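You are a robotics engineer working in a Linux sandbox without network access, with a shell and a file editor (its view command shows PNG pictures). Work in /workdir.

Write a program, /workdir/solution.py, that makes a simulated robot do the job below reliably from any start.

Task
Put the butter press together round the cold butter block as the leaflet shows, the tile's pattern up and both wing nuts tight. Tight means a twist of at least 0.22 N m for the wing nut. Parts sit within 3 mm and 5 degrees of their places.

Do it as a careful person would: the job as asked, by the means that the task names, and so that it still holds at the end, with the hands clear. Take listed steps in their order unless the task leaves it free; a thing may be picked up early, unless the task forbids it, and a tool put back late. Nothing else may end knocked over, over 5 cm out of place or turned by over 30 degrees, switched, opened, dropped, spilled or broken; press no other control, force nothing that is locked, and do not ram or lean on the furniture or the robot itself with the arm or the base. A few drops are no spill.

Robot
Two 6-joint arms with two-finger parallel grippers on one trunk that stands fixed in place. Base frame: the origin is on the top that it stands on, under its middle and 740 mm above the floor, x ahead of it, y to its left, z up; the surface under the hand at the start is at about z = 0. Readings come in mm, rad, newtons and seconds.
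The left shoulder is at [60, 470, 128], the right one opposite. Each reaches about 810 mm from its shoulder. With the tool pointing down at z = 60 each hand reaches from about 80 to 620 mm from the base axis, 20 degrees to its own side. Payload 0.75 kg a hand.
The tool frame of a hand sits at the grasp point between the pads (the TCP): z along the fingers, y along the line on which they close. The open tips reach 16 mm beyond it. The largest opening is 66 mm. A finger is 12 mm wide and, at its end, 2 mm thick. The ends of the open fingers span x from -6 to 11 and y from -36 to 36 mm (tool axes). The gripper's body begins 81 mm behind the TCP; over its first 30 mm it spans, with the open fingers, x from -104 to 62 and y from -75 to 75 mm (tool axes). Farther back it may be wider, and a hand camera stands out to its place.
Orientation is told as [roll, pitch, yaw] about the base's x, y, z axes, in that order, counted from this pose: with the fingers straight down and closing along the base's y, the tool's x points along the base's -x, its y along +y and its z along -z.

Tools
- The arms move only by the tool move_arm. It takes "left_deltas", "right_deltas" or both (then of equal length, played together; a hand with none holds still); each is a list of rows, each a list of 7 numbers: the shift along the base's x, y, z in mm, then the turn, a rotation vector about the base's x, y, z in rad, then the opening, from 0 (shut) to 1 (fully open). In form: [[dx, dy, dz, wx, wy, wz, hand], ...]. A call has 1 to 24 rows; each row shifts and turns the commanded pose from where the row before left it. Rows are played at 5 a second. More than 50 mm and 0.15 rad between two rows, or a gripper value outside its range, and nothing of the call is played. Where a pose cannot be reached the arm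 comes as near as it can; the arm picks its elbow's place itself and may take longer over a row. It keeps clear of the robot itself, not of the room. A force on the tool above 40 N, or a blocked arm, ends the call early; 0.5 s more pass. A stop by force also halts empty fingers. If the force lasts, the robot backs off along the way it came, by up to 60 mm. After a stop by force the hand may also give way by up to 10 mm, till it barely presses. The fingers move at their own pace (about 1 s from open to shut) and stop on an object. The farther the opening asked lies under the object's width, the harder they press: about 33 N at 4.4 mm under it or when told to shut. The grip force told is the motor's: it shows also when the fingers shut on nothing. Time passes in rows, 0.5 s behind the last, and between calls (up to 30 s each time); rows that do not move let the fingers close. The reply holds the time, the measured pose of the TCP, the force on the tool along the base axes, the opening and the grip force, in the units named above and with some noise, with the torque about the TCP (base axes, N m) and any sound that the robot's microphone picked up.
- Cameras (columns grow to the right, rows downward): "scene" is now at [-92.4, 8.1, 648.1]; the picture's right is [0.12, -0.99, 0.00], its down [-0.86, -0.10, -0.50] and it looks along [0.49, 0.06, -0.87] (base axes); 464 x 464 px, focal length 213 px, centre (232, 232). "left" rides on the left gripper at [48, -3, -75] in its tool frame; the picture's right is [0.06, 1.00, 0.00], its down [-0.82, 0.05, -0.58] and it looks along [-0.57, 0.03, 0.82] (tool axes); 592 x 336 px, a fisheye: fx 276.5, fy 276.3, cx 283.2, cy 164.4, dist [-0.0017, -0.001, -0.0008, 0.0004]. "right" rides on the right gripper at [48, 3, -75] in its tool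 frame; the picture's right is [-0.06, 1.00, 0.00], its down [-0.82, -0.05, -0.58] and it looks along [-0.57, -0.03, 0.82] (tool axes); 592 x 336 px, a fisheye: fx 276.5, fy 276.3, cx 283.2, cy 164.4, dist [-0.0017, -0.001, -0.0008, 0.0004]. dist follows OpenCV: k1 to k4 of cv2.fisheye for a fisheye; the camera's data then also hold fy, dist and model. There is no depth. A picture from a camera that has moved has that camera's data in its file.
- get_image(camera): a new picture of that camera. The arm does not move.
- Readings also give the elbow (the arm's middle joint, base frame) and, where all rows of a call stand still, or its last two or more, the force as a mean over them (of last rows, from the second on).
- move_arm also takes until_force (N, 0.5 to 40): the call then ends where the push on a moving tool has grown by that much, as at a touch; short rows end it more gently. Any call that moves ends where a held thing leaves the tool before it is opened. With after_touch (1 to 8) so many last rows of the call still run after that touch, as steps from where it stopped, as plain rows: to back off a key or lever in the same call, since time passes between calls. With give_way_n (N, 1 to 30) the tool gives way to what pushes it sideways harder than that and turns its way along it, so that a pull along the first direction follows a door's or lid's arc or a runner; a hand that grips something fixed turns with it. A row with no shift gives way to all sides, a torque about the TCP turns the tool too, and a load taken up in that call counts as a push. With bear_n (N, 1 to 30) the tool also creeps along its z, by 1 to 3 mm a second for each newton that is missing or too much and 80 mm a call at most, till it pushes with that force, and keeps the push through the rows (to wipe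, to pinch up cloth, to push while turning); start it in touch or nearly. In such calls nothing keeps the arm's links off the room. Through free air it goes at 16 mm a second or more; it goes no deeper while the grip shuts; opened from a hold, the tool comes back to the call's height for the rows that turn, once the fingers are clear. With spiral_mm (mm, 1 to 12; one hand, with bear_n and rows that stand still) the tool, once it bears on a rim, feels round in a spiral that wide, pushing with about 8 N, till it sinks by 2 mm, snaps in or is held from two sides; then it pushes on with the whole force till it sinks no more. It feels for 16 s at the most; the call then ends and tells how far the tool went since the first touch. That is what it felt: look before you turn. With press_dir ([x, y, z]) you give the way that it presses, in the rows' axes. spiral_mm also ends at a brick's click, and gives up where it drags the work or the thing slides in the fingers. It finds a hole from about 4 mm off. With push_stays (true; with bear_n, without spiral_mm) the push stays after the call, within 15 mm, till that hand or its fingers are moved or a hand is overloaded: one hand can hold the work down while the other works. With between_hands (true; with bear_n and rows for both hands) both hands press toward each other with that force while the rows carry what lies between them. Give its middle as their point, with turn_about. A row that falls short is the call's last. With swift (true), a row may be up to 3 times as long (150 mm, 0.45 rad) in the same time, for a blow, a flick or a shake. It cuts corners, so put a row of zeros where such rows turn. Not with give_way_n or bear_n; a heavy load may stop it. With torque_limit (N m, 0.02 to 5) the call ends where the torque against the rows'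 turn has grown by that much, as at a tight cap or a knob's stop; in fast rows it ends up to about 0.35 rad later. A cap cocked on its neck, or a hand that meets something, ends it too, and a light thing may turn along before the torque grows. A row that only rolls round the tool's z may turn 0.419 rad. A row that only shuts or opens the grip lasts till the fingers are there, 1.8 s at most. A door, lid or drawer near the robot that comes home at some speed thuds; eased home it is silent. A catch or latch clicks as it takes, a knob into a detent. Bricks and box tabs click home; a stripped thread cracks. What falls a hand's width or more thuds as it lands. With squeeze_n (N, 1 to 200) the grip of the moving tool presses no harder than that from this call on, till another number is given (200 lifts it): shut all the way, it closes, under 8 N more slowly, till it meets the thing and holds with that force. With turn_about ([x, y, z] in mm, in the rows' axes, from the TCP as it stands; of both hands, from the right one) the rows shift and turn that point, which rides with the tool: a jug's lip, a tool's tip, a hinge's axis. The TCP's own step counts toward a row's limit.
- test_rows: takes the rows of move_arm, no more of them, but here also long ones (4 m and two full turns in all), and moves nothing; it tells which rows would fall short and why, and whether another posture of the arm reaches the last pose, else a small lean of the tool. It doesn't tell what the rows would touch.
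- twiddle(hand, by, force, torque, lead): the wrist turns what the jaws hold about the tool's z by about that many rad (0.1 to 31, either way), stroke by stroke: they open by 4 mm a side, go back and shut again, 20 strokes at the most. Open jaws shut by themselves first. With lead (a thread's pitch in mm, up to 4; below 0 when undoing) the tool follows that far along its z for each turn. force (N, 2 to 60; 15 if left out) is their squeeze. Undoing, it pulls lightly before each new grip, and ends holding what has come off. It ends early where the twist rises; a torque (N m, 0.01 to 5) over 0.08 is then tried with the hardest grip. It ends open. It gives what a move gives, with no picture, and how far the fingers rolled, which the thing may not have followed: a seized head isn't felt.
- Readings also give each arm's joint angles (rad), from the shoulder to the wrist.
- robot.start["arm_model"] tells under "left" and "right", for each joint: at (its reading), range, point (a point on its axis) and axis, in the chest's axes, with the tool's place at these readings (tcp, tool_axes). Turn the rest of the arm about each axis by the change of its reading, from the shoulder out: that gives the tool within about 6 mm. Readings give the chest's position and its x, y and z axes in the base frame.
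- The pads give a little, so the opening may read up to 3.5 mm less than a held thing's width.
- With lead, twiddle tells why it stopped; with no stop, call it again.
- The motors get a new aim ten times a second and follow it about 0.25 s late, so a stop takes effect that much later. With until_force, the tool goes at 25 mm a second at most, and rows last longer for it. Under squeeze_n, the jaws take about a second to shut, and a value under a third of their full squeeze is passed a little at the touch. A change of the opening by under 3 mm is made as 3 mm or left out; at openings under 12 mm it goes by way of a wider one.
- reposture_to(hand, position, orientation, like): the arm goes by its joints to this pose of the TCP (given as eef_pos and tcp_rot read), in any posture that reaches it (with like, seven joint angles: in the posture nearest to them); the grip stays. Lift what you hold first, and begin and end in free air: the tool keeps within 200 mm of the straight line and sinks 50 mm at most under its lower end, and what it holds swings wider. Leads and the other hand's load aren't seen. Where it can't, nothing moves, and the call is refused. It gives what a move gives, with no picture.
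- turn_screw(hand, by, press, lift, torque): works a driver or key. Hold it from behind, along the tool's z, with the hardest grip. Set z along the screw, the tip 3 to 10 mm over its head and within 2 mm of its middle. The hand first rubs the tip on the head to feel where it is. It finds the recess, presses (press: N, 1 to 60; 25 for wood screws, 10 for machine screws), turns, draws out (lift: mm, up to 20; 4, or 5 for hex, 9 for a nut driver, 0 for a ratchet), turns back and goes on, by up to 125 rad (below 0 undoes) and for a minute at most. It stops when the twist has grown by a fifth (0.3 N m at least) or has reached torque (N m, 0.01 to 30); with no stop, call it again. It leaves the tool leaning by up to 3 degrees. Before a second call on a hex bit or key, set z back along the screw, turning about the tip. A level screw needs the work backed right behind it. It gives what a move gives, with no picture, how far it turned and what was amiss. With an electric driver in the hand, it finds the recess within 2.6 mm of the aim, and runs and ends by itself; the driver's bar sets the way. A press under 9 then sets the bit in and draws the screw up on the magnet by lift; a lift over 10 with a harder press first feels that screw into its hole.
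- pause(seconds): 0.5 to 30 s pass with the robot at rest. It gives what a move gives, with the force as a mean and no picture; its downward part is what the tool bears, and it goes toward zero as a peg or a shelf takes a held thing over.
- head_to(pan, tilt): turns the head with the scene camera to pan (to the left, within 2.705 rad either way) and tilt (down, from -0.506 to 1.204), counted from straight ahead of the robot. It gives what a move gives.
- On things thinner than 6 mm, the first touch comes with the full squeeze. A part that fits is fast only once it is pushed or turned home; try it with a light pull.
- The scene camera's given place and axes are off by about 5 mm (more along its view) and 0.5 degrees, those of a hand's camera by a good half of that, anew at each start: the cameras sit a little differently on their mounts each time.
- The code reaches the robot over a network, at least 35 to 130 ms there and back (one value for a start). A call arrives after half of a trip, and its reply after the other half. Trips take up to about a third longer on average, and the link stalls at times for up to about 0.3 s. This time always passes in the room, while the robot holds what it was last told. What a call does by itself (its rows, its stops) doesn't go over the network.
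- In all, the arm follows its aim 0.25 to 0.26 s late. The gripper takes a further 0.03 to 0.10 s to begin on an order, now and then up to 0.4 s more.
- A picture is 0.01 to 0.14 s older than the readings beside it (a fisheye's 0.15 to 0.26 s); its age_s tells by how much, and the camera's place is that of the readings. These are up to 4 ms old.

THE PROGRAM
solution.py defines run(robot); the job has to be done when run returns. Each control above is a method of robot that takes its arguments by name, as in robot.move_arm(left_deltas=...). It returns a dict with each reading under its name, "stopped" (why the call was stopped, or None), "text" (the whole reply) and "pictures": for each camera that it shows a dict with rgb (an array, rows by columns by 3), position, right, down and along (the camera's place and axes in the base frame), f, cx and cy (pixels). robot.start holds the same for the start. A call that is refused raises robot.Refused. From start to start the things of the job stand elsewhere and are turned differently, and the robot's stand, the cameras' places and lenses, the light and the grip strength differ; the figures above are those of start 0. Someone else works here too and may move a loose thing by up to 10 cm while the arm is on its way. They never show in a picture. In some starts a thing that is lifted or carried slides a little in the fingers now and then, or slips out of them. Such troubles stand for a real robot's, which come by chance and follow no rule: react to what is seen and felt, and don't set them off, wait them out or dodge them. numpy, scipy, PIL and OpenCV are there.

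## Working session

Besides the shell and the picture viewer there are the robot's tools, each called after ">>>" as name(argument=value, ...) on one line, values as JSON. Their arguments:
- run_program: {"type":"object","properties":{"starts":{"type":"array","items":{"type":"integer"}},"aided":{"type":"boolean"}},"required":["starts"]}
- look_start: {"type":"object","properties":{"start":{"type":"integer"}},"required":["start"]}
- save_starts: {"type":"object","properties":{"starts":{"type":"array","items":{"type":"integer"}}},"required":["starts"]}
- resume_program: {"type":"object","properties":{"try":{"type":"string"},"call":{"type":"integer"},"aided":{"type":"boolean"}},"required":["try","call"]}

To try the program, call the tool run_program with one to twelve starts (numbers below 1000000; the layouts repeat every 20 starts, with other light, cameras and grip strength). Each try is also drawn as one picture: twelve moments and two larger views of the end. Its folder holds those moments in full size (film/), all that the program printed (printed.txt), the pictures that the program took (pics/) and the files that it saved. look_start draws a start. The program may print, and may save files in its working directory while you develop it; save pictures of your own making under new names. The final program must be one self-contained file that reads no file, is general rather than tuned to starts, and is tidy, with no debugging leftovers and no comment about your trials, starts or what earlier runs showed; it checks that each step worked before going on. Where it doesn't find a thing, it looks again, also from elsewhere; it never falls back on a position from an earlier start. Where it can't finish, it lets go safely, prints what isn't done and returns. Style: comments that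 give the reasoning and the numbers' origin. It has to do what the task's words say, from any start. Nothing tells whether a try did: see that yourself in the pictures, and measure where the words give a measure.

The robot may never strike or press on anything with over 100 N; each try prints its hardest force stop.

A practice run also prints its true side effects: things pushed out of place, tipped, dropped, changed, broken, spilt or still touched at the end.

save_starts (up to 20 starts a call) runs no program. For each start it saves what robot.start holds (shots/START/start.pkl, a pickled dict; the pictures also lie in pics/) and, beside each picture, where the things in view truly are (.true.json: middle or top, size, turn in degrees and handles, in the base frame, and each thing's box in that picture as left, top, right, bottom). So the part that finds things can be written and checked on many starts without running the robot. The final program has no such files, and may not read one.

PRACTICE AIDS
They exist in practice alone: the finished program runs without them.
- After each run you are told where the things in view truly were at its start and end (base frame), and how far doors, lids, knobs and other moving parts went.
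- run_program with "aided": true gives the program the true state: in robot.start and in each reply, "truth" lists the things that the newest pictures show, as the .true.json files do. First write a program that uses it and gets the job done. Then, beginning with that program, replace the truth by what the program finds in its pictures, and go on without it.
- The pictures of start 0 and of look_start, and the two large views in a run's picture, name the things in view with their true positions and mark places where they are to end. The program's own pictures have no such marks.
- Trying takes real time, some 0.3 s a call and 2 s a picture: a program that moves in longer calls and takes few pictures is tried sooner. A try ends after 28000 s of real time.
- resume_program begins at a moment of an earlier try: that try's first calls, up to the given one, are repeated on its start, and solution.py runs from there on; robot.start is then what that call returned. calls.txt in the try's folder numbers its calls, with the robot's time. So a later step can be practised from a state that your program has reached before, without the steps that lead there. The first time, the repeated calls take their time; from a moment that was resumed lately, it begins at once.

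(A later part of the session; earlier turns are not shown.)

View /workdir/v/a.png

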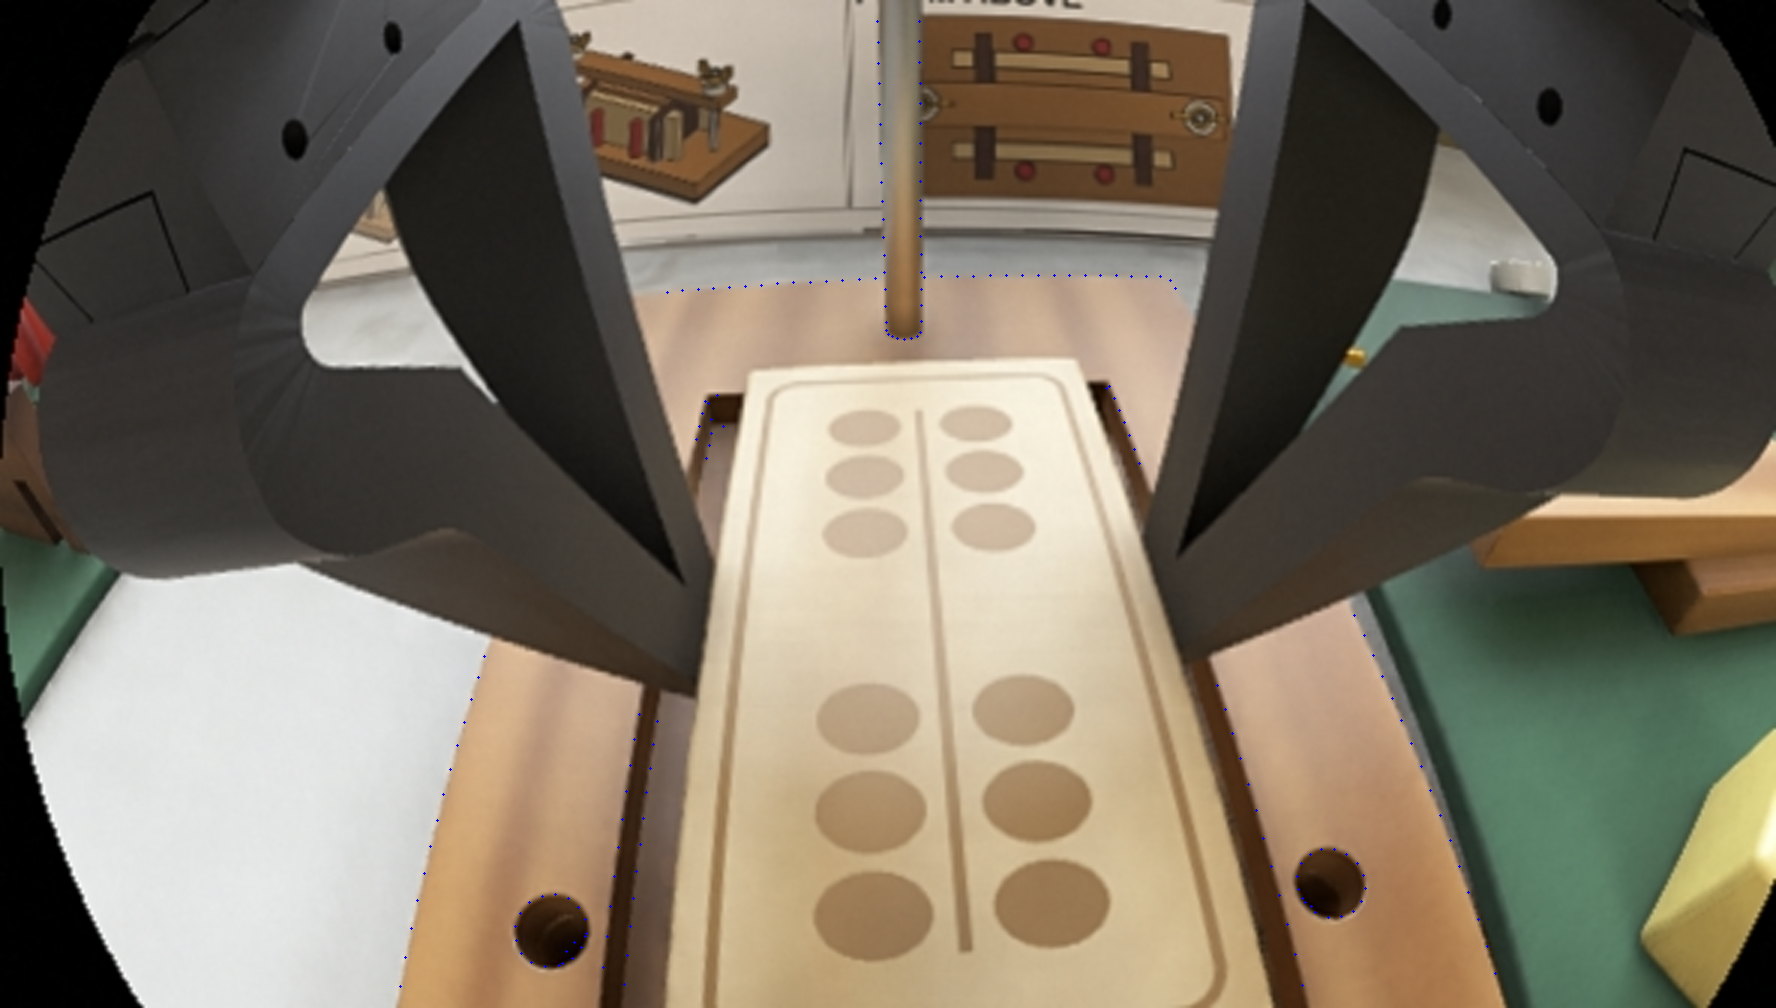

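```bash
cd /workdir; cat dev/t22.py; cat dev/p1_arm.py; cat dev/p2_vision.py
```

```text
from bun import *
from ex import *
from t16 import ortho
rb=harness.Replay('009_start2');H,Bs=harness.restore('009_start2','cal',rb);h=H['right']
L=pickle.load(open('/workdir/runs/003_start2/out.pkl','rb'));st=rb.start;K0=inv(readpose(st,'right'))@campose(st['pictures']['right']);ims=[]
for i,(x,y,yaw) in ((0,(445,-257,-9)),(4,(445,-257,-9)),(5,(445,-257,-9)),(1,(445,-102,-19))):
    p=Picture(L[i]);C=h.true(campose(L[i])@inv(K0))@h.mount
    im=ortho(p,inv(C)@shift(x,y,0)@turn(z=np.radians(yaw)),36,25,18.5,1/12)
    for k in range(-35,36,5): cv2.line(im,(432+12*k,0),(432+12*k,15+10*(k%10==0)),(255,0,0))
    for k in range(-20,21,5): cv2.line(im,(0,300+12*k),(15+10*(k%10==0),300+12*k),(255,0,0))
    ims.append(im)
tile(ims,2)
import cv2
import numpy as np
from scipy.optimize import least_squares
from scipy.spatial.transform import Rotation

# ---------------------------------------------------------------------------
# Poses: 4 x 4 matrices, in mm and rad
# ---------------------------------------------------------------------------


def pose(rotation=np.eye(3), place=(0, 0, 0)):
    result = np.eye(4)
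    result[:3, :3], result[:3, 3] = rotation, place
    return result


def shift(x=0, y=0, z=0):
    return pose(place=(x, y, z))


def turn(x=0, y=0, z=0):
    """The turn by a rotation vector."""
    return pose(cv2.Rodrigues(np.array([x, y, z], float))[0])


def nudge(step):
    """The pose for six numbers: a rotation vector and a shift."""
    return shift(*step[3:]) @ turn(*step[:3])


def six(p):
    """The inverse of nudge."""
    return np.r_[Rotation.from_matrix(p[:3, :3]).as_rotvec(), p[:3, 3]]


def inv(p):
    return pose(p[:3, :3].T, -p[:3, :3].T @ p[:3, 3])


def apply(p, points):
    return np.asarray(points, float) @ p[:3, :3].T + p[:3, 3]


def heading(p):
    return np.arctan2(p[1, 0], p[0, 0])


def slope(p):
    """The angle between a pose's z and the vertical."""
    return np.arccos(np.clip(p[2, 2], -1, 1))


def distance(a, b):
    return np.linalg.norm(a[:3, 3] - b[:3, 3])


def between(a, b, share):
    step = six(inv(a) @ b)
    return a @ nudge(share * step)


def pointing_down(yaw=0, lean=0):
    """The tool's turn when it faces along yaw, its fingers leaning ahead."""
    return turn(z=yaw) @ turn(y=np.pi - lean)


# ---------------------------------------------------------------------------
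# The arms
# ---------------------------------------------------------------------------

# Link lengths and joint ranges as in robot.start["arm_model"]. Here the
# shoulder and elbow angles count from the upright and the straight arm.
UPPER_ARM, FOREARM, WRIST_TO_TCP = 305.9, 300.0, 200.0
JOINT_LOW = np.array([-3.0, -1.55, 0.22, -2.0, 0.25, -2.98])
JOINT_HIGH = np.array([3.0, 1.38, 2.85, 2.0, 2.12, 2.98])
FULL_OPENING = 66.0
# A joint stays where it is while its command is within about 0.01 rad (the
# shoulder) or 0.006 rad (the others). These steps cross that band both ways.
TAKE_UP = np.array([0.020, 0.030, 0.016, 0.020, 0.020, 0.025])


class Arm:
    """One arm. Poses given to it and by it are true ones, as far as its joint
    offsets are known; `aim` is the command, in the robot's own terms."""

    def __init__(self, robot, side):
        self.robot, self.side = robot, side
        self.reply = robot.start
        model = robot.start["arm_model"][side]
        self.shoulder = np.add(model["point"][1], robot.start["chest position"])
        self.offsets = np.zeros(6)
        self.aim = self.read()
        self.opening = FULL_OPENING

    def forward(self, q):
        upper = turn(z=q[0]) @ turn(y=q[1])
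        fore = upper @ turn(y=q[2])
        tool = fore @ turn(z=q[3]) @ turn(y=q[4]) @ turn(z=q[5])
        tool[:3, 3] = (self.shoulder + UPPER_ARM * upper[:3, 2]
                       + FOREARM * fore[:3, 2] + WRIST_TO_TCP * tool[:3, 2])
        return tool

    def stretch(self, tool):
        """The distance from the shoulder to the wrist."""
        return np.linalg.norm(apply(tool, (0, 0, -WRIST_TO_TCP)) - self.shoulder)

    def joints(self, tool):
        """Joint angles for a pose; out of reach, those of the straight arm."""
        x, y, z = apply(tool, (0, 0, -WRIST_TO_TCP)) - self.shoulder
        cosine = (x * x + y * y + z * z - UPPER_ARM ** 2 - FOREARM ** 2) / (2 * UPPER_ARM * FOREARM)
        elbow = np.arccos(np.clip(cosine, -1, 1))
        swing = np.arctan2(y, x)
        lift = np.arctan2(np.hypot(x, y), z) - np.arctan2(
            FOREARM * np.sin(elbow), UPPER_ARM + FOREARM * np.cos(elbow))
        wrist = (turn(z=swing) @ turn(y=lift + elbow))[:3, :3].T @ tool[:3, :3]
        return np.array([swing, lift, elbow, np.arctan2(wrist[1, 2], wrist[0, 2]),
                         np.arccos(np.clip(wrist[2, 2], -1, 1)), np.arctan2(wrist[2, 1], -wrist[2, 0])])

    def reaches(self, tool):
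        q = self.joints(tool) - self.offsets
        return bool(np.all(q > JOINT_LOW) and np.all(q < JOINT_HIGH))

    def read(self):
        roll_pitch_yaw = self.reply[self.side + "_tcp_rot"]
        return pose(Rotation.from_euler("xyz", roll_pitch_yaw).as_matrix(),
                    self.reply[self.side + "_eef_pos"]) @ pointing_down()

    def true(self, read):
        return self.forward(self.joints(read) + self.offsets)

    def command(self, tool):
        return self.forward(self.joints(tool) - self.offsets)

    @property
    def tool(self):
        return self.true(self.read())

    @property
    def width(self):
        return self.reply[self.side + "_gripper_width"]

    @property
    def force(self):
        return np.array(self.reply[self.side + "_wrist_force"])

    def play(self, aims, opening=None, still=0, pace=40.0, **options):
        """Runs through commanded poses, at most `pace` mm a row, and then
        stands still for some rows. Tells why it was stopped, if it was."""
        if opening is not None:
            self.opening = float(np.clip(opening, 0, FULL_OPENING))
        rows, last = [], self.aim
        for aim in aims:
            spin = six(aim @ inv(last))[:3]
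            step = np.r_[aim[:3, 3] - last[:3, 3], spin]
            count = int(max(distance(aim, last) / pace, np.linalg.norm(spin) / 0.14)) + 1
            rows += [step / count] * count
            last = aim
        rows += [np.zeros(6)] * still
        rows = [[*map(float, row), self.opening / FULL_OPENING] for row in rows]
        self.aim = last
        for first in range(0, len(rows), 24):
            self.reply = self.robot.move_arm(**{self.side + "_deltas": rows[first:first + 24]}, **options)
            if self.reply["stopped"]:
                self.aim = self.read()
                break
        return self.reply["stopped"]

    def swing(self, start, goal):
        """Poses from one to another with all joints moving evenly, which
        stays within reach and within the joints' ranges."""
        a, b = self.joints(start), self.joints(goal)
        count = int(np.max(np.abs(b - a) / [0.06, 0.06, 0.08, 0.12, 0.12, 0.12])) + 1
        return [self.forward(a + (b - a) * (i + 1) / count) for i in range(count)]
from p1_arm import *  # DEV

# ---------------------------------------------------------------------------
# Shapes, and fitting their edges to a picture
# ---------------------------------------------------------------------------


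class Shape:
    """A solid of boxes (x0, x1, y0, y1, z0, z1) and upright cylinders
    (x, y, radius, z0, z1), with points strewn along its edges."""

    def __init__(self, boxes=(), rounds=(), cuts=(), bores=(), lines=(), spacing=3.0):
        self.boxes = np.reshape([*boxes, *cuts], (-1, 3, 2)).astype(float)
        self.rounds = np.reshape([*rounds, *bores], (-1, 5)).astype(float)
        self.signs = np.repeat([1, -1, 1, -1], [len(boxes), len(cuts), len(rounds), len(bores)])
        self.flanks, self.spacing = rounds, spacing
        points, ways = [np.zeros((0, 3))], [np.zeros((0, 3))]
        for box in self.boxes:
            for axis, first, second in np.ndindex(3, 2, 2):
                ends = np.empty((2, 3))
                ends[:, axis] = box[axis]
                ends[:, axis - 1], ends[:, axis - 2] = box[axis - 1, first], box[axis - 2, second]
                on, way = self.strew(*ends)
                keep = self.is_edge(on, np.eye(3)[axis - 1], np.eye(3)[axis - 2])
                points.append(on[keep]), ways.append(way[keep])
        for x, y, radius, *levels in self.rounds:
            angle = np.linspace(0, 2 * np.pi, max(16, int(2 * np.pi * radius / spacing)), False)
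            out = np.c_[np.cos(angle), np.sin(angle), 0 * angle]
            for z in levels:
                on = radius * out + (x, y, z)
                keep = self.is_edge(on, out, np.eye(3)[2])
                points.append(on[keep]), ways.append(np.cross(out, (0, 0, 1))[keep])
        for ends in lines:
            on, way = self.strew(*np.array(ends, float))
            points.append(on), ways.append(way)
        self.points, self.ways = np.vstack(points), np.vstack(ways)

    def strew(self, a, b):
        length = np.linalg.norm(b - a)
        count = max(2, int(length / self.spacing))
        share = (np.arange(count)[:, None] + 0.5) / count
        return a + share * (b - a), np.tile((b - a) / length, (count, 1))

    def holds(self, points):
        p = points[:, None]
        in_box = np.all((p > self.boxes[..., 0]) & (p < self.boxes[..., 1]), axis=2)
        x, y, radius, low, high = self.rounds.T
        in_round = (np.hypot(p[..., 0] - x, p[..., 1] - y) < radius) & (p[..., 2] > low) & (p[..., 2] < high)
        return np.c_[in_box, in_round] @ self.signs > 0

    def is_edge(self, points, a, b):
        """Of the four quarters round a true edge, one or three are solid."""
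        return sum(self.holds(points + 0.1 * (i * a + j * b)) * 1 for i in (-1, 1) for j in (-1, 1)) % 2 == 1

    def hides(self, points, eye):
        """Whether the line of sight to each point runs through the solid."""
        p, ray = points[:, None], (eye - points + 1e-6)[:, None]
        a, b = (self.boxes[..., 0] - p) / ray, (self.boxes[..., 1] - p) / ray
        enter, leave = np.minimum(a, b).max(2), np.maximum(a, b).min(2)
        off, flat = p[..., :2] - self.rounds[:, :2], ray[..., :2]
        square = np.sum(flat * flat, 2)
        middle = -np.sum(off * flat, 2) / square
        half = np.sqrt(np.maximum(middle ** 2 - (np.sum(off * off, 2) - self.rounds[:, 2] ** 2) / square, 0))
        a, b = (self.rounds[:, 3] - p[..., 2]) / ray[..., 2], (self.rounds[:, 4] - p[..., 2]) / ray[..., 2]
        enter = np.c_[enter, np.maximum(middle - half, np.minimum(a, b))]
        leave = np.c_[leave, np.minimum(middle + half, np.maximum(a, b))]
        inside = np.maximum(np.minimum(leave, 1) - np.maximum(enter, 0), 0) @ self.signs
        return inside * np.linalg.norm(ray[:, 0], axis=1) > 0.3

    def edges(self, eye):
        """The edge points that an eye sees, and the way the edge runs at each."""
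        points, ways = [self.points], [self.ways]
        for x, y, radius, low, high in self.flanks:
            toward = np.arctan2(eye[1] - y, eye[0] - x)
            aside = np.arccos(min(1, radius / (np.hypot(eye[0] - x, eye[1] - y) + 1e-6)))
            for angle in (toward - aside, toward + aside):
                foot = np.array([x + radius * np.cos(angle), y + radius * np.sin(angle), 0])
                on, way = self.strew(foot + (0, 0, low), foot + (0, 0, high))
                points.append(on), ways.append(way)
        points, ways = np.vstack(points), np.vstack(ways)
        seen = ~self.hides(points, eye)
        return points[seen], ways[seen]


def sample(image, pixels, how=cv2.INTER_LINEAR):
    """The image's values at an array of pixel places (a by b by 2)."""
    return cv2.remap(image, pixels.astype(np.float32), None, how)


class Picture:
    """A hand camera's picture. Poses here are in the camera's frame."""

    def __init__(self, data):
        self.data, self.rgb = data, np.asarray(data["rgb"], np.float32)
        self.focal = np.array([data["f"], data["fy"]])
        self.centre = np.array([data["cx"], data["cy"]])
        self.dist = data["dist"]
        # Slopes count against the brightness round them, so shade hides no edge.
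        smooth = cv2.GaussianBlur(self.rgb, (0, 0), 0.7)
        gain = 20 / (cv2.GaussianBlur(self.rgb.mean(2), (0, 0), 6)[..., None] + 40)
        self.slopes = [cv2.Sobel(smooth, -1, 1, 0) * gain, cv2.Sobel(smooth, -1, 0, 1) * gain]
        # The lens leaves the corners black, beyond about 1.06 rad from the axis.
        self.free = np.zeros(self.rgb.shape[:2], np.uint8)
        cv2.circle(self.free, tuple(map(int, self.centre)), int(1.06 * data["f"]), 1, -1)
        self.free[:3] = self.free[-3:] = self.free[:, :3] = self.free[:, -3:] = 0

    def project(self, points):
        """Pixels of points, by OpenCV's fisheye model."""
        radius = np.hypot(points[..., 0], points[..., 1]) + 1e-9
        angle = np.arctan2(radius, points[..., 2])
        k, square = self.dist, np.minimum(angle * angle, 1.7)
        bent = angle * (1 + square * (k[0] + square * (k[1] + square * (k[2] + square * k[3]))))
        return points[..., :2] * (bent / radius)[..., None] * self.focal + self.centre

    def cover(self, points, margin=3):
        """The free part of the picture, less the outline round these points."""
        hull = cv2.convexHull(np.rint(self.project(points)).astype(np.int32))
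        free = cv2.fillConvexPoly(self.free.copy(), hull, 0)
        return cv2.polylines(free, [hull], True, 0, 2 * margin)

    def outline(self, shape, place):
        """A shape's edge points in free view, their pixels and normals, and
        their share of all that face the camera."""
        points, ways = shape.edges(inv(place)[:3, 3])
        pixels = self.project(apply(place, points))
        along = self.project(apply(place, points + 0.1 * ways)) - pixels
        along /= np.linalg.norm(along, axis=1, keepdims=True) + 1e-12
        seen = sample(self.free, pixels[None], cv2.INTER_NEAREST)[0] > 0
        return points[seen], pixels[seen], along[seen] @ [[0, 1], [-1, 0]], seen.mean()

    def match(self, pixels, normals, reach):
        """For each edge point, how far along its normal the picture has an
        edge (a near and strong one is preferred), how clear that is, and on
        which side it is brighter."""
        steps = np.arange(-2 * reach - 1, 2 * reach + 1.1, 0.5)
        across = pixels[:, None] + steps[:, None] * normals[:, None]
        along = normals[:, None] @ [[0, 1], [-1, 0]]
        slope_across = sum(sample(image, across + offset * along, cv2.INTER_CUBIC) * normals[:, axis, None, None]
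                           for offset in (-1, 0, 1) for axis, image in enumerate(self.slopes))
        strength = np.linalg.norm(slope_across, axis=2) / 3
        before, here, after = strength[:, :-2], strength[:, 1:-1], strength[:, 2:]
        merit = ((here > before) & (here >= after)) * here / (here + 10) * np.exp(-0.5 * (steps[1:-1] / reach) ** 2)
        best = np.arange(len(pixels)), merit.argmax(1)
        before, here, after, found = before[best], here[best], after[best], merit[best] > 0
        offset = steps[best[1] + 1] + found * 0.25 * (before - after) / np.minimum(before - 2 * here + after, -1e-6)
        bright_side = slope_across[best[0], best[1] + 1].sum(1) / (27 ** 0.5 * here + 1e-6)
        return offset, found * here ** 2 / (here ** 2 + 25), bright_side

    def fit(self, shape, guess, doubt, start=None, farthest=2.5):
        """The pose near a guess at which a shape's edges lie on the picture's.
        `doubt` is the guess's spread: three turns and three shifts, along the
        shape's axes. Returns the pose, the share of the edges in view that
        agree with it, and what the picture tells of it (an information matrix)."""
        # A seventh unknown is how far bright faces spill over their edges, in px.
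        place, prior = guess if start is None else start, np.diag(1 / np.square([*doubt, 0.25]))
        for reach in (*np.geomspace(farthest, 1, int(2 * farthest) + 1), 1):
            points, pixels, normals, _ = self.outline(shape, place)
            if len(points) < 12:
                return guess, 0.0, np.zeros((6, 6))
            offset, clear, bright_side = self.match(pixels, normals, reach)
            moved = self.project(apply(place, points[:, None] + 0.01 * np.eye(3)))
            pull = np.einsum("nij,nj->ni", moved - pixels[:, None], normals) / 0.01
            jacobian = np.c_[np.cross(points, pull), pull, -bright_side]
            step, away = np.zeros(7), np.r_[six(inv(guess) @ place), 0]
            for _ in range(3):
                miss = offset - jacobian @ step
                # Neighbouring points err alike, so all count as 60 of 0.4 px.
                weight = clear / (1 + (2 * miss / reach) ** 2) * min(1, 60 / len(points)) / 0.4 ** 2
                told = jacobian.T @ (weight[:, None] * jacobian)
                step = np.linalg.solve(told + prior, jacobian.T @ (weight * offset) - prior @ away)
            place = place @ nudge(step[:6])
        self.spill = step[6]  # DEV
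        return place, float(np.mean(clear * np.exp(-(offset - jacobian @ step) ** 2))), told[:6, :6]

    def search(self, shape, guess, doubt, tries=4):
        """As fit, for a guess too rough for it: tries a lattice of poses out
        to twice the doubt, and fits from the best few."""
        points, pixels, normals, _ = self.outline(shape, guess)
        if len(points) < 12:
            return guess, 0.0, np.zeros((6, 6))
        every = slice(None, None, len(points) // 120 + 1)
        points, pixels, normals = points[every], pixels[every], normals[every]
        # How the points move across their edges with each of the six freedoms;
        # the lattice runs along the mixes of these that move them most.
        moves = np.array([self.project(apply(guess @ nudge(step), points)) - pixels
                          for step in 0.01 * np.diag(doubt)]) / 0.01
        _, sizes, mixes = np.linalg.svd(np.sum(moves * normals, 2).T / np.sqrt(len(points)), full_matrices=False)
        pitch = 1.5
        while np.prod(2 * np.rint(2 * sizes / pitch) + 1) > 20000:
            pitch *= 1.05
        counts = np.rint(2 * sizes / pitch)
        lattice = np.stack(np.meshgrid(*[np.arange(-n, n + 1) * 2 / (n + 0.5) for n in counts]), -1).reshape(-1, 6)
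        steps = lattice @ mixes * doubt
        spun = Rotation.from_rotvec(steps[:, :3]).as_matrix()
        where = self.project(apply(guess, points @ spun.transpose(0, 2, 1) + steps[:, None, 3:]))
        strength = np.linalg.norm(sum(sample(cv2.GaussianBlur(image, (0, 0), pitch / 2), where) * normals[:, axis, None]
                                      for axis, image in enumerate(self.slopes)), axis=2)
        free = sample(self.free, where, cv2.INTER_NEAREST)
        merit = np.mean(np.where(free, strength / (strength + 12 / pitch), 0.2), axis=1)
        fits = []
        for _ in range(min(tries, len(merit))):
            best = merit.argmax()
            fits.append(self.fit(shape, guess, doubt, guess @ nudge(steps[best]), pitch + 1))
            merit[np.abs(np.sum((where - where[best]) * normals, 2)).mean(1) < 2.0] = 0
        return max(fits, key=lambda found: found[1])
```

```bash
cd /workdir; cat dev/p3_parts.py dev/p4_hand.py dev/ex.py dev/dv.py dev/harness.py dev/bun.py; cat solution.py; ls -la v | tail -20
```

```text
from p2_vision import *  # DEV

# ---------------------------------------------------------------------------
# The parts. Sizes in mm, measured in the hand cameras' pictures. Each part's
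# origin is under its middle, with x along its length and z up.
# ---------------------------------------------------------------------------

BOTH = (-1, 1)
BASE_TOP, FLOOR, ROD_TOP = 30.0, 22.0, 136.5
ROD_X, SLOT_Y, NOTCH_X, HOLE_X, HOLE_Y = 100.0, 34.0, 56.0, 28.0, 48.0


def box(half_x, half_y, low, high, x=0.0, y=0.0):
    return x - half_x, x + half_x, y - half_y, y + half_y, low, high


BASE = Shape(boxes=[box(125, 68, 3, BASE_TOP)],
             rounds=[(i * ROD_X, 0, 3.8, BASE_TOP, ROD_TOP) for i in BOTH],
             cuts=[box(49.5, 25.3, FLOOR, BASE_TOP)] + [box(78.5, 6.45, FLOOR, BASE_TOP, y=i * SLOT_Y) for i in BOTH],
             bores=[(i * HOLE_X, j * HOLE_Y, 4.8, 14, BASE_TOP) for i in BOTH for j in BOTH], spacing=4)
# The tile's twelve printed ovals, as short tangents, fix its pose better than
# its pale outline does, and they show only while the pattern is up.
TILE = Shape([box(48.3, 24.6, 0.5, 20)], lines=[
    [(i * x + 4.1 * np.cos(a + da), j * 7.5 + 4.9 * np.sin(a + da), 20) for da in (-0.12, 0.12)]
    for i in BOTH for j in BOTH for x in (12.5, 22.5, 32.5) for a in np.arange(6) * np.pi / 3])
BUTTER = Shape([box(45.1, 23.3, 0.5, 33.3)])
LONG_BOARD = Shape([box(77.9, 6, 0, 64)], cuts=[box(6.5, 6, 36, 64, x=i * NOTCH_X) for i in BOTH])
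END_BOARD = Shape([box(53.8, 6, 0, 56)], cuts=[box(6.6, 6, 0, 28.8, x=i * SLOT_Y) for i in BOTH])
PEG = Shape(rounds=[(0, 0, 4.4, 0, 16), (0, 0, 7, 16, 62)], spacing=2)
BAR = Shape([box(48, 26.4, 0.5, 15.7), box(117.9, 16, 15.7, 30)], bores=[(i * ROD_X, 0, 4.8, 15.7, 30) for i in BOTH])
COLLAR = Shape(rounds=[(0, 0, 13, 0, 12)], bores=[(0, 0, 4.5, 0, 12)], spacing=1.5)

# A finger in the tool's axes, with y counted outward from its pad: the tip's
# near and far corner, and points far up the outer and the inner edge.
FINGER = np.array([[8.82, 0.34, 17.4], [-0.98, -0.11, 16.2], [18.38, 23.88, -32.6], [-20.82, 5.53, -37.39]])


def finger(points, side, width):
    return (np.asarray(points, float) + (0, width / 2, 0)) * (1, side, 1)


def finger_edges(width):
    lines = []
    for side in BOTH:
        near, far, outer, inner = finger(FINGER, side, width)
        for a, b, first, last in ((near, outer, 0.04, 0.88), (near, far, 0.12, 0.88), (far, inner, 0.04, 1)):
            lines.append((a + first * (b - a), a + last * (b - a)))
    return Shape(lines=lines, spacing=1.5)


def mask_fingers(picture, tool, width):
    """Takes the fingers out of a picture's free part: the blade, and the boss
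    and carrier behind it, which fill the picture's lower corners."""
    blade = [*FINGER, (-30, 9, -62), (-30, 40, -66), (20, 4, -48)]
    boss = [(25.5, 0, -42), (25.5, 29, -42), (25.5, 29, -56), (25.5, 0, -56), (20, 29, -36), (20, 0, -36),
            (-5, 4, -66), (0, 70, -68), (20, 50, -62)]
    for side in BOTH:
        for corners in (blade, boss):
            corners = finger(corners, side, width)
            along = corners[:, None] + np.linspace(0, 1, 5)[:, None, None, None] * (corners - corners[:, None])
            picture.free = picture.cover(apply(tool, along.reshape(-1, 3)))
from p3_parts import *  # DEV

# ---------------------------------------------------------------------------
# A hand: its camera, its calibration and its moves
# ---------------------------------------------------------------------------

# How far the joints' true angles may lie from their readings (one sigma).
OFFSET_DOUBT = np.array([0.015, 0.012, 0.012, 0.06, 0.03, 0.05])
VERBOSE = False  # DEV
ANY_POSE = np.array([0.1, 0.1, 0.1, 9, 9, 9])
CLEAR_HEIGHT = ROD_TOP + 30


class Hand(Arm):
    def __init__(self, robot, side):
        super().__init__(robot, side)
        data = robot.start["pictures"][side]
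        left, _, right = np.linalg.svd(np.transpose([data["right"], data["down"], data["along"]]))
        self.mount = inv(self.read()) @ pose(left @ right, data["position"])
        self.held = None
        self.grip = np.eye(4)

    def snap(self):
        picture = Picture(self.robot.get_image(camera=self.side)["pictures"][self.side])
        picture.read, picture.width = self.read(), self.width
        return picture

    def look(self):
        picture = self.snap()
        mask_fingers(picture, inv(self.mount), picture.width)
        return picture

    def camera(self, picture):
        return self.true(picture.read) @ self.mount

    def find_mount(self, pictures):
        """Finds where the camera sits from the open fingers in its pictures.
        In the mean of several, only the fingers stay sharp."""
        mean = Picture(dict(pictures[0].data, rgb=np.mean([p.rgb for p in pictures], 0)))
        tool, score, _ = mean.search(finger_edges(pictures[0].width), inv(self.mount), [0.005] * 3 + [3] * 3)
        if score > 0.6:
            self.mount = inv(tool)
        for picture in pictures:
            mask_fingers(picture, inv(self.mount), picture.width)

    def calibrate(self, groups):
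        """Finds the joint offsets under which things that lie flat are seen
        flat, at their height, and in the same place from every side. A group
        is one thing's height and its sightings: (picture, pose, information)."""
        noise = np.diag(np.square([0.002] * 3 + [0.4] * 3))
        groups = [(height, self.camera(seen[0][0]) @ seen[0][1],
                   [(self.joints(picture.read), self.mount @ place,
                     np.linalg.cholesky(np.linalg.inv(np.linalg.inv(told + 1e-3 * np.eye(6)) + noise)).T)
                    for picture, place, told in seen]) for height, seen in groups if seen]

        def misses(x):
            result = [x[:6] / OFFSET_DOUBT]
            for (height, first, seen), (dx, dy, dz, spin) in zip(groups, x[6:].reshape(-1, 4)):
                flat = shift(first[0, 3] + dx, first[1, 3] + dy, height + dz) @ turn(z=heading(first) + spin)
                result += [[dz]] + [weight @ six(inv(self.forward(q + x[:6]) @ place) @ flat) for q, place, weight in seen]
            return np.concatenate(result)

        start = np.r_[self.offsets, np.zeros(4 * len(groups))]
        scale = np.r_[OFFSET_DOUBT, [10, 10, 1, 0.03] * len(groups)]
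        self.offsets = least_squares(misses, start, x_scale=scale, loss="soft_l1", f_scale=2, max_nfev=30).x[:6]

    def within_reach(self, aim):
        """A commanded pose, leaned outward about the TCP as far as the arm needs."""
        out = aim[:2, 3] - self.shoulder[:2]
        axis = np.array([out[1], -out[0], 0]) / np.linalg.norm(out)
        for lean in np.arange(0, 1.0, 0.02):
            leaned = pose((turn(*lean * axis) @ aim)[:3, :3], aim[:3, 3])
            if self.stretch(leaned) < 592 and self.joints(leaned)[4] < JOINT_HIGH[4]:
                return leaned
        return aim

    def line(self, start, goal):
        count = int(distance(start, goal) / 30) + 1
        return [self.within_reach(between(start, goal, (i + 1) / count)) for i in range(count)]

    def raised(self, aim):
        """A commanded pose, lifted till fingers and load clear everything on the table."""
        points = [(0, 0, 17)] if self.held is None else apply(self.grip, self.held.points)
        lowest = apply(self.true(aim), points)[:, 2].min()
        return shift(z=max(CLEAR_HEIGHT - lowest, 0)) @ aim

    def travel(self, goal, opening=None):
        """Goes up, across and down to a pose."""
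        start, goal = self.aim, self.command(goal)
        up, down = self.line(start, self.raised(start)), self.line(goal, self.raised(goal))
        path = up + self.swing(up[-1], down[-1]) + down[-2::-1] + [self.within_reach(goal)]
        return self.play(path, opening, still=2)

    def settle(self, goal, opening=None, rise=10.0, within=0.3, tries=4):
        """Comes to a pose precisely. Friction holds each joint short of its
        command, so every try backs off and lets all joints arrive from the
        side that they keep on the way down; what is missing is added."""
        goal = self.command(goal)
        q = self.joints(goal)
        way = np.where(self.joints(shift(z=-10) @ goal) - q < -0.001, -1, 1)
        back = shift(z=rise) @ self.forward(q - way * TAKE_UP)
        for _ in range(tries):
            stopped = self.play([back, back] + [between(back, goal, share) for share in (0.55, 0.85, 1)], opening, still=2)
            self.aim = self.read()
            miss = six(inv(self.aim) @ goal)
            if VERBOSE: print("   settle", (miss * [1e3, 1e3, 1e3, 1, 1, 1]).round(2))  # DEV
            if stopped or np.linalg.norm(miss * [60, 60, 60, 1, 1, 0.5]) < within:
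                break
        return stopped
from p4_hand import *
import harness
np.set_printoptions(precision=2,suppress=True,linewidth=170)
def truth(robot,name): return [t for t in robot.last.get('truth',[]) if t['name']==name]
def tpose(t,h): return shift(*t['centre'])@turn(z=np.radians(t['yaw']))@shift(z=-h/2)
def mm(p): return (six(p)*[1e3,1e3,1e3,1,1,1]).round(2)
def wide(p,sh,G):
    F,sc,told=p.search(sh,G,[.01,.01,.05,20,20,4],tries=6);F,sc,told=p.search(sh,F,[.04,.04,.02,4,4,8],tries=6);return p.fit(sh,F,ANY_POSE)
def calib(robot):
    H={s:Hand(robot,s) for s in ('left','right')};tb=truth(robot,'butter press base')[0];B=tpose(tb,136);Bs={}
    for s,g in (('right',-1),('left',1)):
        h=H[s];pics=[]
        for x,y,z,yaw,lean in ((270,140,240,1.,0),(330,120,230,.3,0),(250,160,240,.7,.3),(300,100,200,1.8,.1)):
            h.travel(shift(x,g*y,z)@pointing_down(-g*yaw,lean));pics.append(h.snap())
        h.find_mount(pics);seen=[]
        for p in pics:
            F,sc,told=wide(p,BASE,inv(h.camera(p))@B)
            if sc>.6: seen.append((p,F,told))
        h.calibrate([(0,seen)]);Bs[s]=h.camera(seen[0][0])@seen[0][1];print(s,len(seen),h.offsets*1e3,mm(inv(B)@Bs[s]))
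        h.travel(shift(260,g*450,260)@pointing_down())
    return H,Bs
def nearest_turn(h,part,grip):
    """the part's pose, turned end for end if that suits the wrist"""
    c=[part@turn(z=a) for a in (0,np.pi)]
    return min(c,key=lambda p:abs(h.joints(p@grip)[5]-np.clip(h.joints(p@grip)[5],-1,1))+.01*abs(h.joints(p@grip)[5]))
def pick(h,sh,part,grip,opening=66,**kw):
    h.travel(shift(z=70)@part@grip,opening)
    p=h.look();F,sc,_=p.search(sh,inv(h.camera(p))@part,[.06,.06,.03,3,3,2],tries=8);part=h.camera(p)@F;print('seen',round(sc,2),part[:3,3],slope(part))
    h.settle(shift(z=25)@part@grip,within=1.2,tries=3)
    p=h.look();F,sc,_=p.search(sh,inv(h.camera(p))@part,[.03,.03,.02,1.5,1.5,1.5]);part=h.camera(p)@F;print('seen',round(sc,2),part[:3,3],slope(part))
    h.play(h.line(h.aim,h.command(part@grip)),pace=10,still=2);print('at grip',mm(inv(part@grip)@h.tool))
    h.play([],0,still=6,**kw);print('shut',h.width,h.reply[h.side+'_grip_force'],mm(inv(part@grip)@h.tool))
    h.held=sh;h.grip=inv(h.tool)@part
    h.play(h.line(h.aim,shift(z=40)@h.aim),pace=15,still=2)
    p=h.look();F,sc,_=p.search(sh,inv(h.mount)@h.grip,[.02,.04,.02,1.5,1.5,1.5]);print('held',round(sc,2),mm(inv(h.grip)@h.mount@F),mm(grip@h.mount@F));h.grip=h.mount@F
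def measure(h,B):
    p=h.look();F,sc,_=p.search(h.held,inv(h.mount)@h.grip,[.02,.04,.02,1.5,1,1.5]);d=mm(inv(h.grip)@h.mount@F);h.grip=h.mount@F
    p.free=p.cover(apply(F,h.held.points));F2,sc2,_=p.search(BASE,inv(h.camera(p))@B,[.01,.01,.01,2,2,2])
    t=truth(h.robot,'pattern tile')[0];print('  measure',round(sc,2),d,round(sc2,2),mm(inv(B)@h.camera(p)@F2),'rel',mm(inv(F2)@F)[3:],np.subtract(t['centre'],(322,1,10)),t['tilt']);return h.camera(p)@F2
import sys; sys.path.insert(0,'/workdir/dev')
from p2_vision import *
import harness, pickle, time, glob, os
np.set_printoptions(precision=2,suppress=True,linewidth=170)
def campose(d):
    u,_,v=np.linalg.svd(np.array([d['right'],d['down'],d['along']]).T);return pose(u@v,d['position'])
def readpose(o,h): return pose(Rotation.from_euler('xyz',o[h+'_tcp_rot']).as_matrix(),o[h+'_eef_pos'])@pointing_down()
def shots(run):
    """(hand, picture data, last readings, truth, call number)"""
    L=harness.load(run);last=L[0][2];out=[]
    for i,(n,kw,o) in enumerate(L):
        if n=='get_image': out.append((kw['camera'],harness.unpack(o)['pictures'][kw['camera']],last,o.get('truth'),i))
        elif isinstance(o,dict) and 'left_eef_pos' in o: last=o
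    return harness.unpack(L[0][2]),out
def show(pic,items,s=3,crop=None,gamma=1,centre=None):
    im=cv2.resize((255*(pic.rgb/255)**gamma).astype(np.uint8),None,fx=s,fy=s,interpolation=cv2.INTER_CUBIC);us=[]
    for k,(sh,M) in enumerate(items):
        u=pic.outline(sh,M)[1];us.append(u)
        for a in u: cv2.circle(im,tuple(((a+.5)*s-.5).round().astype(int)),1,[(0,0,255),(255,0,255),(0,255,255),(255,0,0)][k%4],-1)
    if crop:
        u=us[0] if centre is None else np.array([centre])
        if len(u)==0: u=np.array([[296,168]])
        c=((u.min(0)+u.max(0))/2*s).astype(int);w,h=crop
        im=cv2.copyMakeBorder(im,h,h,w,w,0)[c[1]+h//2:c[1]+h//2+h,c[0]+w//2:c[0]+w//2+w]
    return np.ascontiguousarray(im[::-1,::-1])
def tile(ims,c,labels=None,name='a'):
    ims=[np.ascontiguousarray(i) for i in ims]
    if labels:
        for i,l in zip(ims,labels): cv2.putText(i,str(l),(3,14),0,.5,(0,0,0),3);cv2.putText(i,str(l),(3,14),0,.5,(255,255,0),1)
    while len(ims)%c: ims=ims+[ims[0]*0]
    cv2.imwrite(f'/workdir/v/{name}.png',np.vstack([np.hstack(ims[i:i+c]) for i in range(0,len(ims),c)])[...,::-1])
SURV=sorted(os.path.basename(p) for p in glob.glob('/workdir/runs/008_*'))
"""records every call, so that a try can be replayed and examined offline"""
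import pickle, sys, io, contextlib, traceback, time, cv2, numpy as np
def pack(o):
    if not isinstance(o,dict) or not o.get('pictures'): return o
    o=dict(o);o['pictures']={c:dict(p,rgb=cv2.imencode('.png',p['rgb'],[cv2.IMWRITE_PNG_COMPRESSION,1])[1]) for c,p in o['pictures'].items()};return o
def unpack(o):
    if not isinstance(o,dict) or not o.get('pictures'): return o
    o=dict(o);o['pictures']={c:dict(p,rgb=cv2.imdecode(p['rgb'],1)) for c,p in o['pictures'].items()};return o
class Rec:
    def __init__(s,robot):
        s._r=robot;s.start=robot.start;s.Refused=robot.Refused;s._f=open('log.pkl','wb');s.n=0;s.last=robot.start;s._w(('start',{},pack(robot.start)))
    def _w(s,x): pickle.dump(x,s._f);s._f.flush()
    def __getattr__(s,name):
        def call(**kw):
            s.n+=1
            try: o=getattr(s._r,name)(**kw)
            except s.Refused as e: s._w((name,kw,('refused',str(e))));raise
            s._w((name,kw,pack(o)));s.last=o;return o
        return call
def load(run):
    out=[]
    with open(run if run.endswith('.pkl') else f'/workdir/runs/{run}/log.pkl','rb') as f:
        while True:
            try: out.append(pickle.load(f))
            except (EOFError,pickle.UnpicklingError): return out
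class End(BaseException): pass
class Replay:
    class Refused(Exception): pass
    def __init__(s,run,upto=10**9): s.log=load(run);s.start=unpack(s.log[0][2]);s.n=0;s.upto=upto;s.last=s.start
    def __getattr__(s,name):
        def call(**kw):
            s.n+=1
            if s.n>=len(s.log) or s.n>s.upto or s.log[s.n][0]!=name: raise End(f'{s.n} {name}')
            o=s.log[s.n][2]
            if isinstance(o,tuple): raise s.Refused(o[1])
            s.last=o;return unpack(o)
        return call
def go(robot,fn):
    r=Rec(robot);t=time.time()
    with open('out.txt','w',buffering=1) as f, contextlib.redirect_stdout(f):
        try: fn(r)
        except Exception: traceback.print_exc(file=f)
    lines=open('out.txt').read().splitlines()
    print(f'{time.time()-t:.0f}s real |',(lines[-1] if lines else '')[:200])

class _P(pickle.Pickler):
    def persistent_id(s,o): return 'robot' if isinstance(o,(Rec,Replay)) else None
def save(name,robot,obj):
    with open(f'cp_{name}.pkl','wb') as f: _P(f).dump(obj)
    print('CHECKPOINT',name,'call',robot.n)
def restore(run,name,robot):
    class U(pickle.Unpickler):
        def persistent_load(s,i): return robot
    return U(open(f'/workdir/runs/{run}/cp_{name}.pkl','rb')).load()
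from dv import *
from p3_parts import *
def bundle(views,make,par,free,rounds=4,reach=(2,1.5,1,1),doubt=None):
    """views: [(picture, pose)]; eliminates each view's pose and spill; returns par"""
    par=dict(par);views=list(views);M0=[v[1] for v in views]
    for it in range(rounds):
        sh=make(par);shs=[make(dict(par,**{k:par[k]+1e-3})) for k in free];H=np.eye(len(free))/2**2;g=np.zeros(len(free));sp=[];sc=[];res=[]
        for i,(p,M) in enumerate(views):
            M,s,_=p.fit(sh,M if doubt is None else M0[i],ANY if doubt is None else doubt,M,farthest=1.5);views[i]=(p,M);sp.append(p.spill);sc.append(s)
            eye=inv(M)[:3,3]
            def alle(s):
                hd=s.hides;s.hides=lambda P,e:np.zeros(len(P),bool);r=s.edges(eye);del s.hides;return r
            P,W=alle(sh);u=p.project(apply(M,P));ok=~sh.hides(P,eye)&(sample(p.free,u[None],0)[0]>0)
            dP=[(alle(s)[0]-P)[ok]/1e-3 for s in shs];P,W,u=P[ok],W[ok],u[ok]
            t=p.project(apply(M,P+.1*W))-u;t/=np.linalg.norm(t,axis=1)[:,None];n=t@[[0,1],[-1,0]];r=reach[min(it,len(reach)-1)]
            off,cl,br=p.match(u,n,r);pull=np.einsum('nij,nj->ni',p.project(apply(M,P[:,None]+.01*np.eye(3)))-u[:,None],n)/.01
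            J=np.c_[np.cross(P,pull),pull,-br];A=np.array([(d*pull).sum(1) for d in dP]).T;e=off+br*p.spill;w=cl/(1+(2*e/r)**2)/.3**2*min(1,100/len(P))
            JJ=J.T@(w[:,None]*J)+np.diag(1/np.square([*(ANY if doubt is None else doubt),.3]));JA=J.T@(w[:,None]*A);K=np.linalg.solve(JJ,JA).T
            H+=A.T@(w[:,None]*A)-K@JA;g+=A.T@(w*e)-K@(J.T@(w*e)-(0 if doubt is None else np.r_[six(inv(M0[i])@M)/np.square(doubt),p.spill/.09]));res.append(np.median(np.abs(e)))
        d=np.linalg.solve(H,g)*1.2
        for k,x in zip(free,d): par[k]+=x
    sd=np.sqrt(np.diag(np.linalg.inv(H)))
    print(' '.join(f'{k}={par[k]:.2f}({s:.2f})' for k,s in zip(free,sd)),'| score',np.mean(sc).round(3),'spill',np.mean(sp).round(2),np.std(sp).round(2),'mad',np.mean(res).round(3))
    return par,views
ANY=np.array([.1,.1,.1,9,9,9])
import sys; sys.path.insert(0,'/workdir/dev')
from ex import *
def main(robot):
    H,Bs=harness.restore('009_start2','cal',robot);h=H['right'];B=Bs['right']@turn(z=np.pi)
    h.travel(shift(230,-330,220)@pointing_down());h.look()
    grip=shift(0,0,20-11+16)@pointing_down(0,.19)@shift(x=-4)
    part=nearest_turn(h,tpose(truth(robot,'pattern tile')[0],20),grip)
    pick(h,TILE,part,grip)
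    at=lambda z,d=np.eye(4):B@d@shift(z=BASE_TOP+z)@inv(h.grip)
    rel=lambda:mm(inv(B@shift(z=BASE_TOP))@h.tool@h.grip)
    h.travel(at(30));B=measure(h,B);h.settle(at(5),within=1,tries=3);B=measure(h,B);print('hover',rel())
    harness.save('tile',robot,(H,B))
    rng=np.random.default_rng(0)
    for k in range(12):
        h.settle(at(3),within=1,tries=2);a=rel()
        h.play([shift(z=-(a[5]+5))@h.aim],pace=3,still=2);print('peck',a,'->',rel(),h.force)
        h.play([shift(z=(a[5]+5))@h.aim],pace=5)
        if k%4==3:h.settle(at(5),tries=1);B=measure(h,B)
    for off in ((1.5,0,0),(0,-1.5,0),(-1.5,1.5,0)):
        d=shift(off[0],off[1])@turn(z=off[2])
        B=measure(h,B);h.settle(at(3,d),within=1,tries=3);a=rel();t=h.reply['t']
        r=h.play([],still=4,bear_n=8,spiral_mm=3,press_dir=[0,0,-1]);print('spiral',a,'->',rel(),h.force,round(h.reply['t']-t,1),r,[l for l in h.reply['text'].split('\n') if not l.startswith(('left','right','chest','head','t:'))])
        h.aim=h.read();h.play([shift(z=28)@h.aim],pace=8,still=2);print(' up',rel())
    print('done')
def run(robot): harness.go(robot,main)
total 95776
drwxr-xr-x 2 agent agent     4096 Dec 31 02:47 .
drwxr-xr-x 8 agent agent     4096 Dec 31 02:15 ..
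-rw-r--r-- 1 agent agent    22016 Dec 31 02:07 007_start24.npy
-rw-r--r-- 1 agent agent    22016 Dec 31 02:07 007_start4.npy
-rw-r--r-- 1 agent agent      278 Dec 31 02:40 F.pkl
-rw-r--r-- 1 agent agent      457 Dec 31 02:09 K.pkl
-rw-r--r-- 1 agent agent  1528314 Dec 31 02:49 a.png
-rw-r--r-- 1 agent agent  3127743 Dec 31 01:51 all0.png
-rw-r--r-- 1 agent agent  3129781 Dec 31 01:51 all1.png
-rw-r--r-- 1 agent agent   895988 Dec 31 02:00 b.png
-rw-r--r-- 1 agent agent     3175 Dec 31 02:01 base.pkl
-rw-r--r-- 1 agent agent 27076673 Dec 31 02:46 baseviews.pkl
-rw-r--r-- 1 agent agent    64425 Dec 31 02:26 cal.pkl
-rw-r--r-- 1 agent agent     8419 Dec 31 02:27 cal2.pkl
-rw-r--r-- 1 agent agent 62125684 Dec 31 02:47 farviews.pkl
-rw-r--r-- 1 agent agent    25392 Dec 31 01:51 truth.txt
```

```bash
cd /workdir/dev; cat t16.py; python3 t22.py; ls -la ../v/a.png
```

```text
from dv import *
from p3_parts import *
cal=pickle.load(open('/workdir/v/cal2.pkl','rb'));res=pickle.load(open('/workdir/v/cal.pkl','rb'))
def tpose(t,h): return shift(*t['centre'])@turn(z=np.radians(t['yaw']))@shift(z=-h/2)
def ortho(p,M,hx,hy,z,r=.2):
    X,Y=np.meshgrid(np.arange(-hx,hx+1e-6,r),np.arange(hy,-hy-1e-6,-r));return sample(p.rgb,p.project(apply(M,np.dstack([X,Y,0*X+z]))),cv2.INTER_CUBIC).clip(0,255).astype(np.uint8)
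if __name__=='__main__':
  ims=[]
  for run in SURV:
    st,S=shots(run);h='right';arm=res[run,h][0];arm.offsets,K2,K=cal[run,h];K0=inv(readpose(st,h))@campose(st['pictures'][h])
    d=S[3];p=Picture(d[1]);mask_fingers(p,inv(K),66);C=arm.true(campose(d[1])@inv(K0))@K2
    for t in d[3]:
        if 'tile' in t['name']:
            F,sc,_=p.search(TILE,inv(C)@tpose(t,20),[.08,.08,.02,3,3,1]);ims.append(ortho(p,F,55,30,20,.4));print(run,round(sc,2),t['tilt'],round(np.degrees(slope(C@F)),1))
  L=pickle.load(open('/workdir/runs/003_start2/out.pkl','rb'));p=Picture(L[9]);t=dict(centre=[220,-345,17],yaw=-117)
  F,sc,_=p.search(TILE,inv(campose(L[9]))@tpose(t,20),[.1,.1,.04,6,6,3],tries=20);print(sc)
  big=ortho(p,F,55,30,20,.1);pickle.dump(F,open('/workdir/v/F.pkl','wb'))
  for x in range(-50,51,10): cv2.line(big,(550+10*x,0),(550+10*x,25),(255,0,0))
  for y in range(-20,21,10): cv2.line(big,(0,300+10*y),(25,300+10*y),(255,0,0))
  while len(ims)%4: ims.append(ims[0]*0)
  top=np.vstack([np.hstack(ims[i:i+4]) for i in range(0,len(ims),4)])
  cv2.imwrite('/workdir/v/a.png',np.vstack([top[:,:1101],big])[...,::-1])
-rw-r--r-- 1 agent agent 1347096 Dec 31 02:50 ../v/a.png
```

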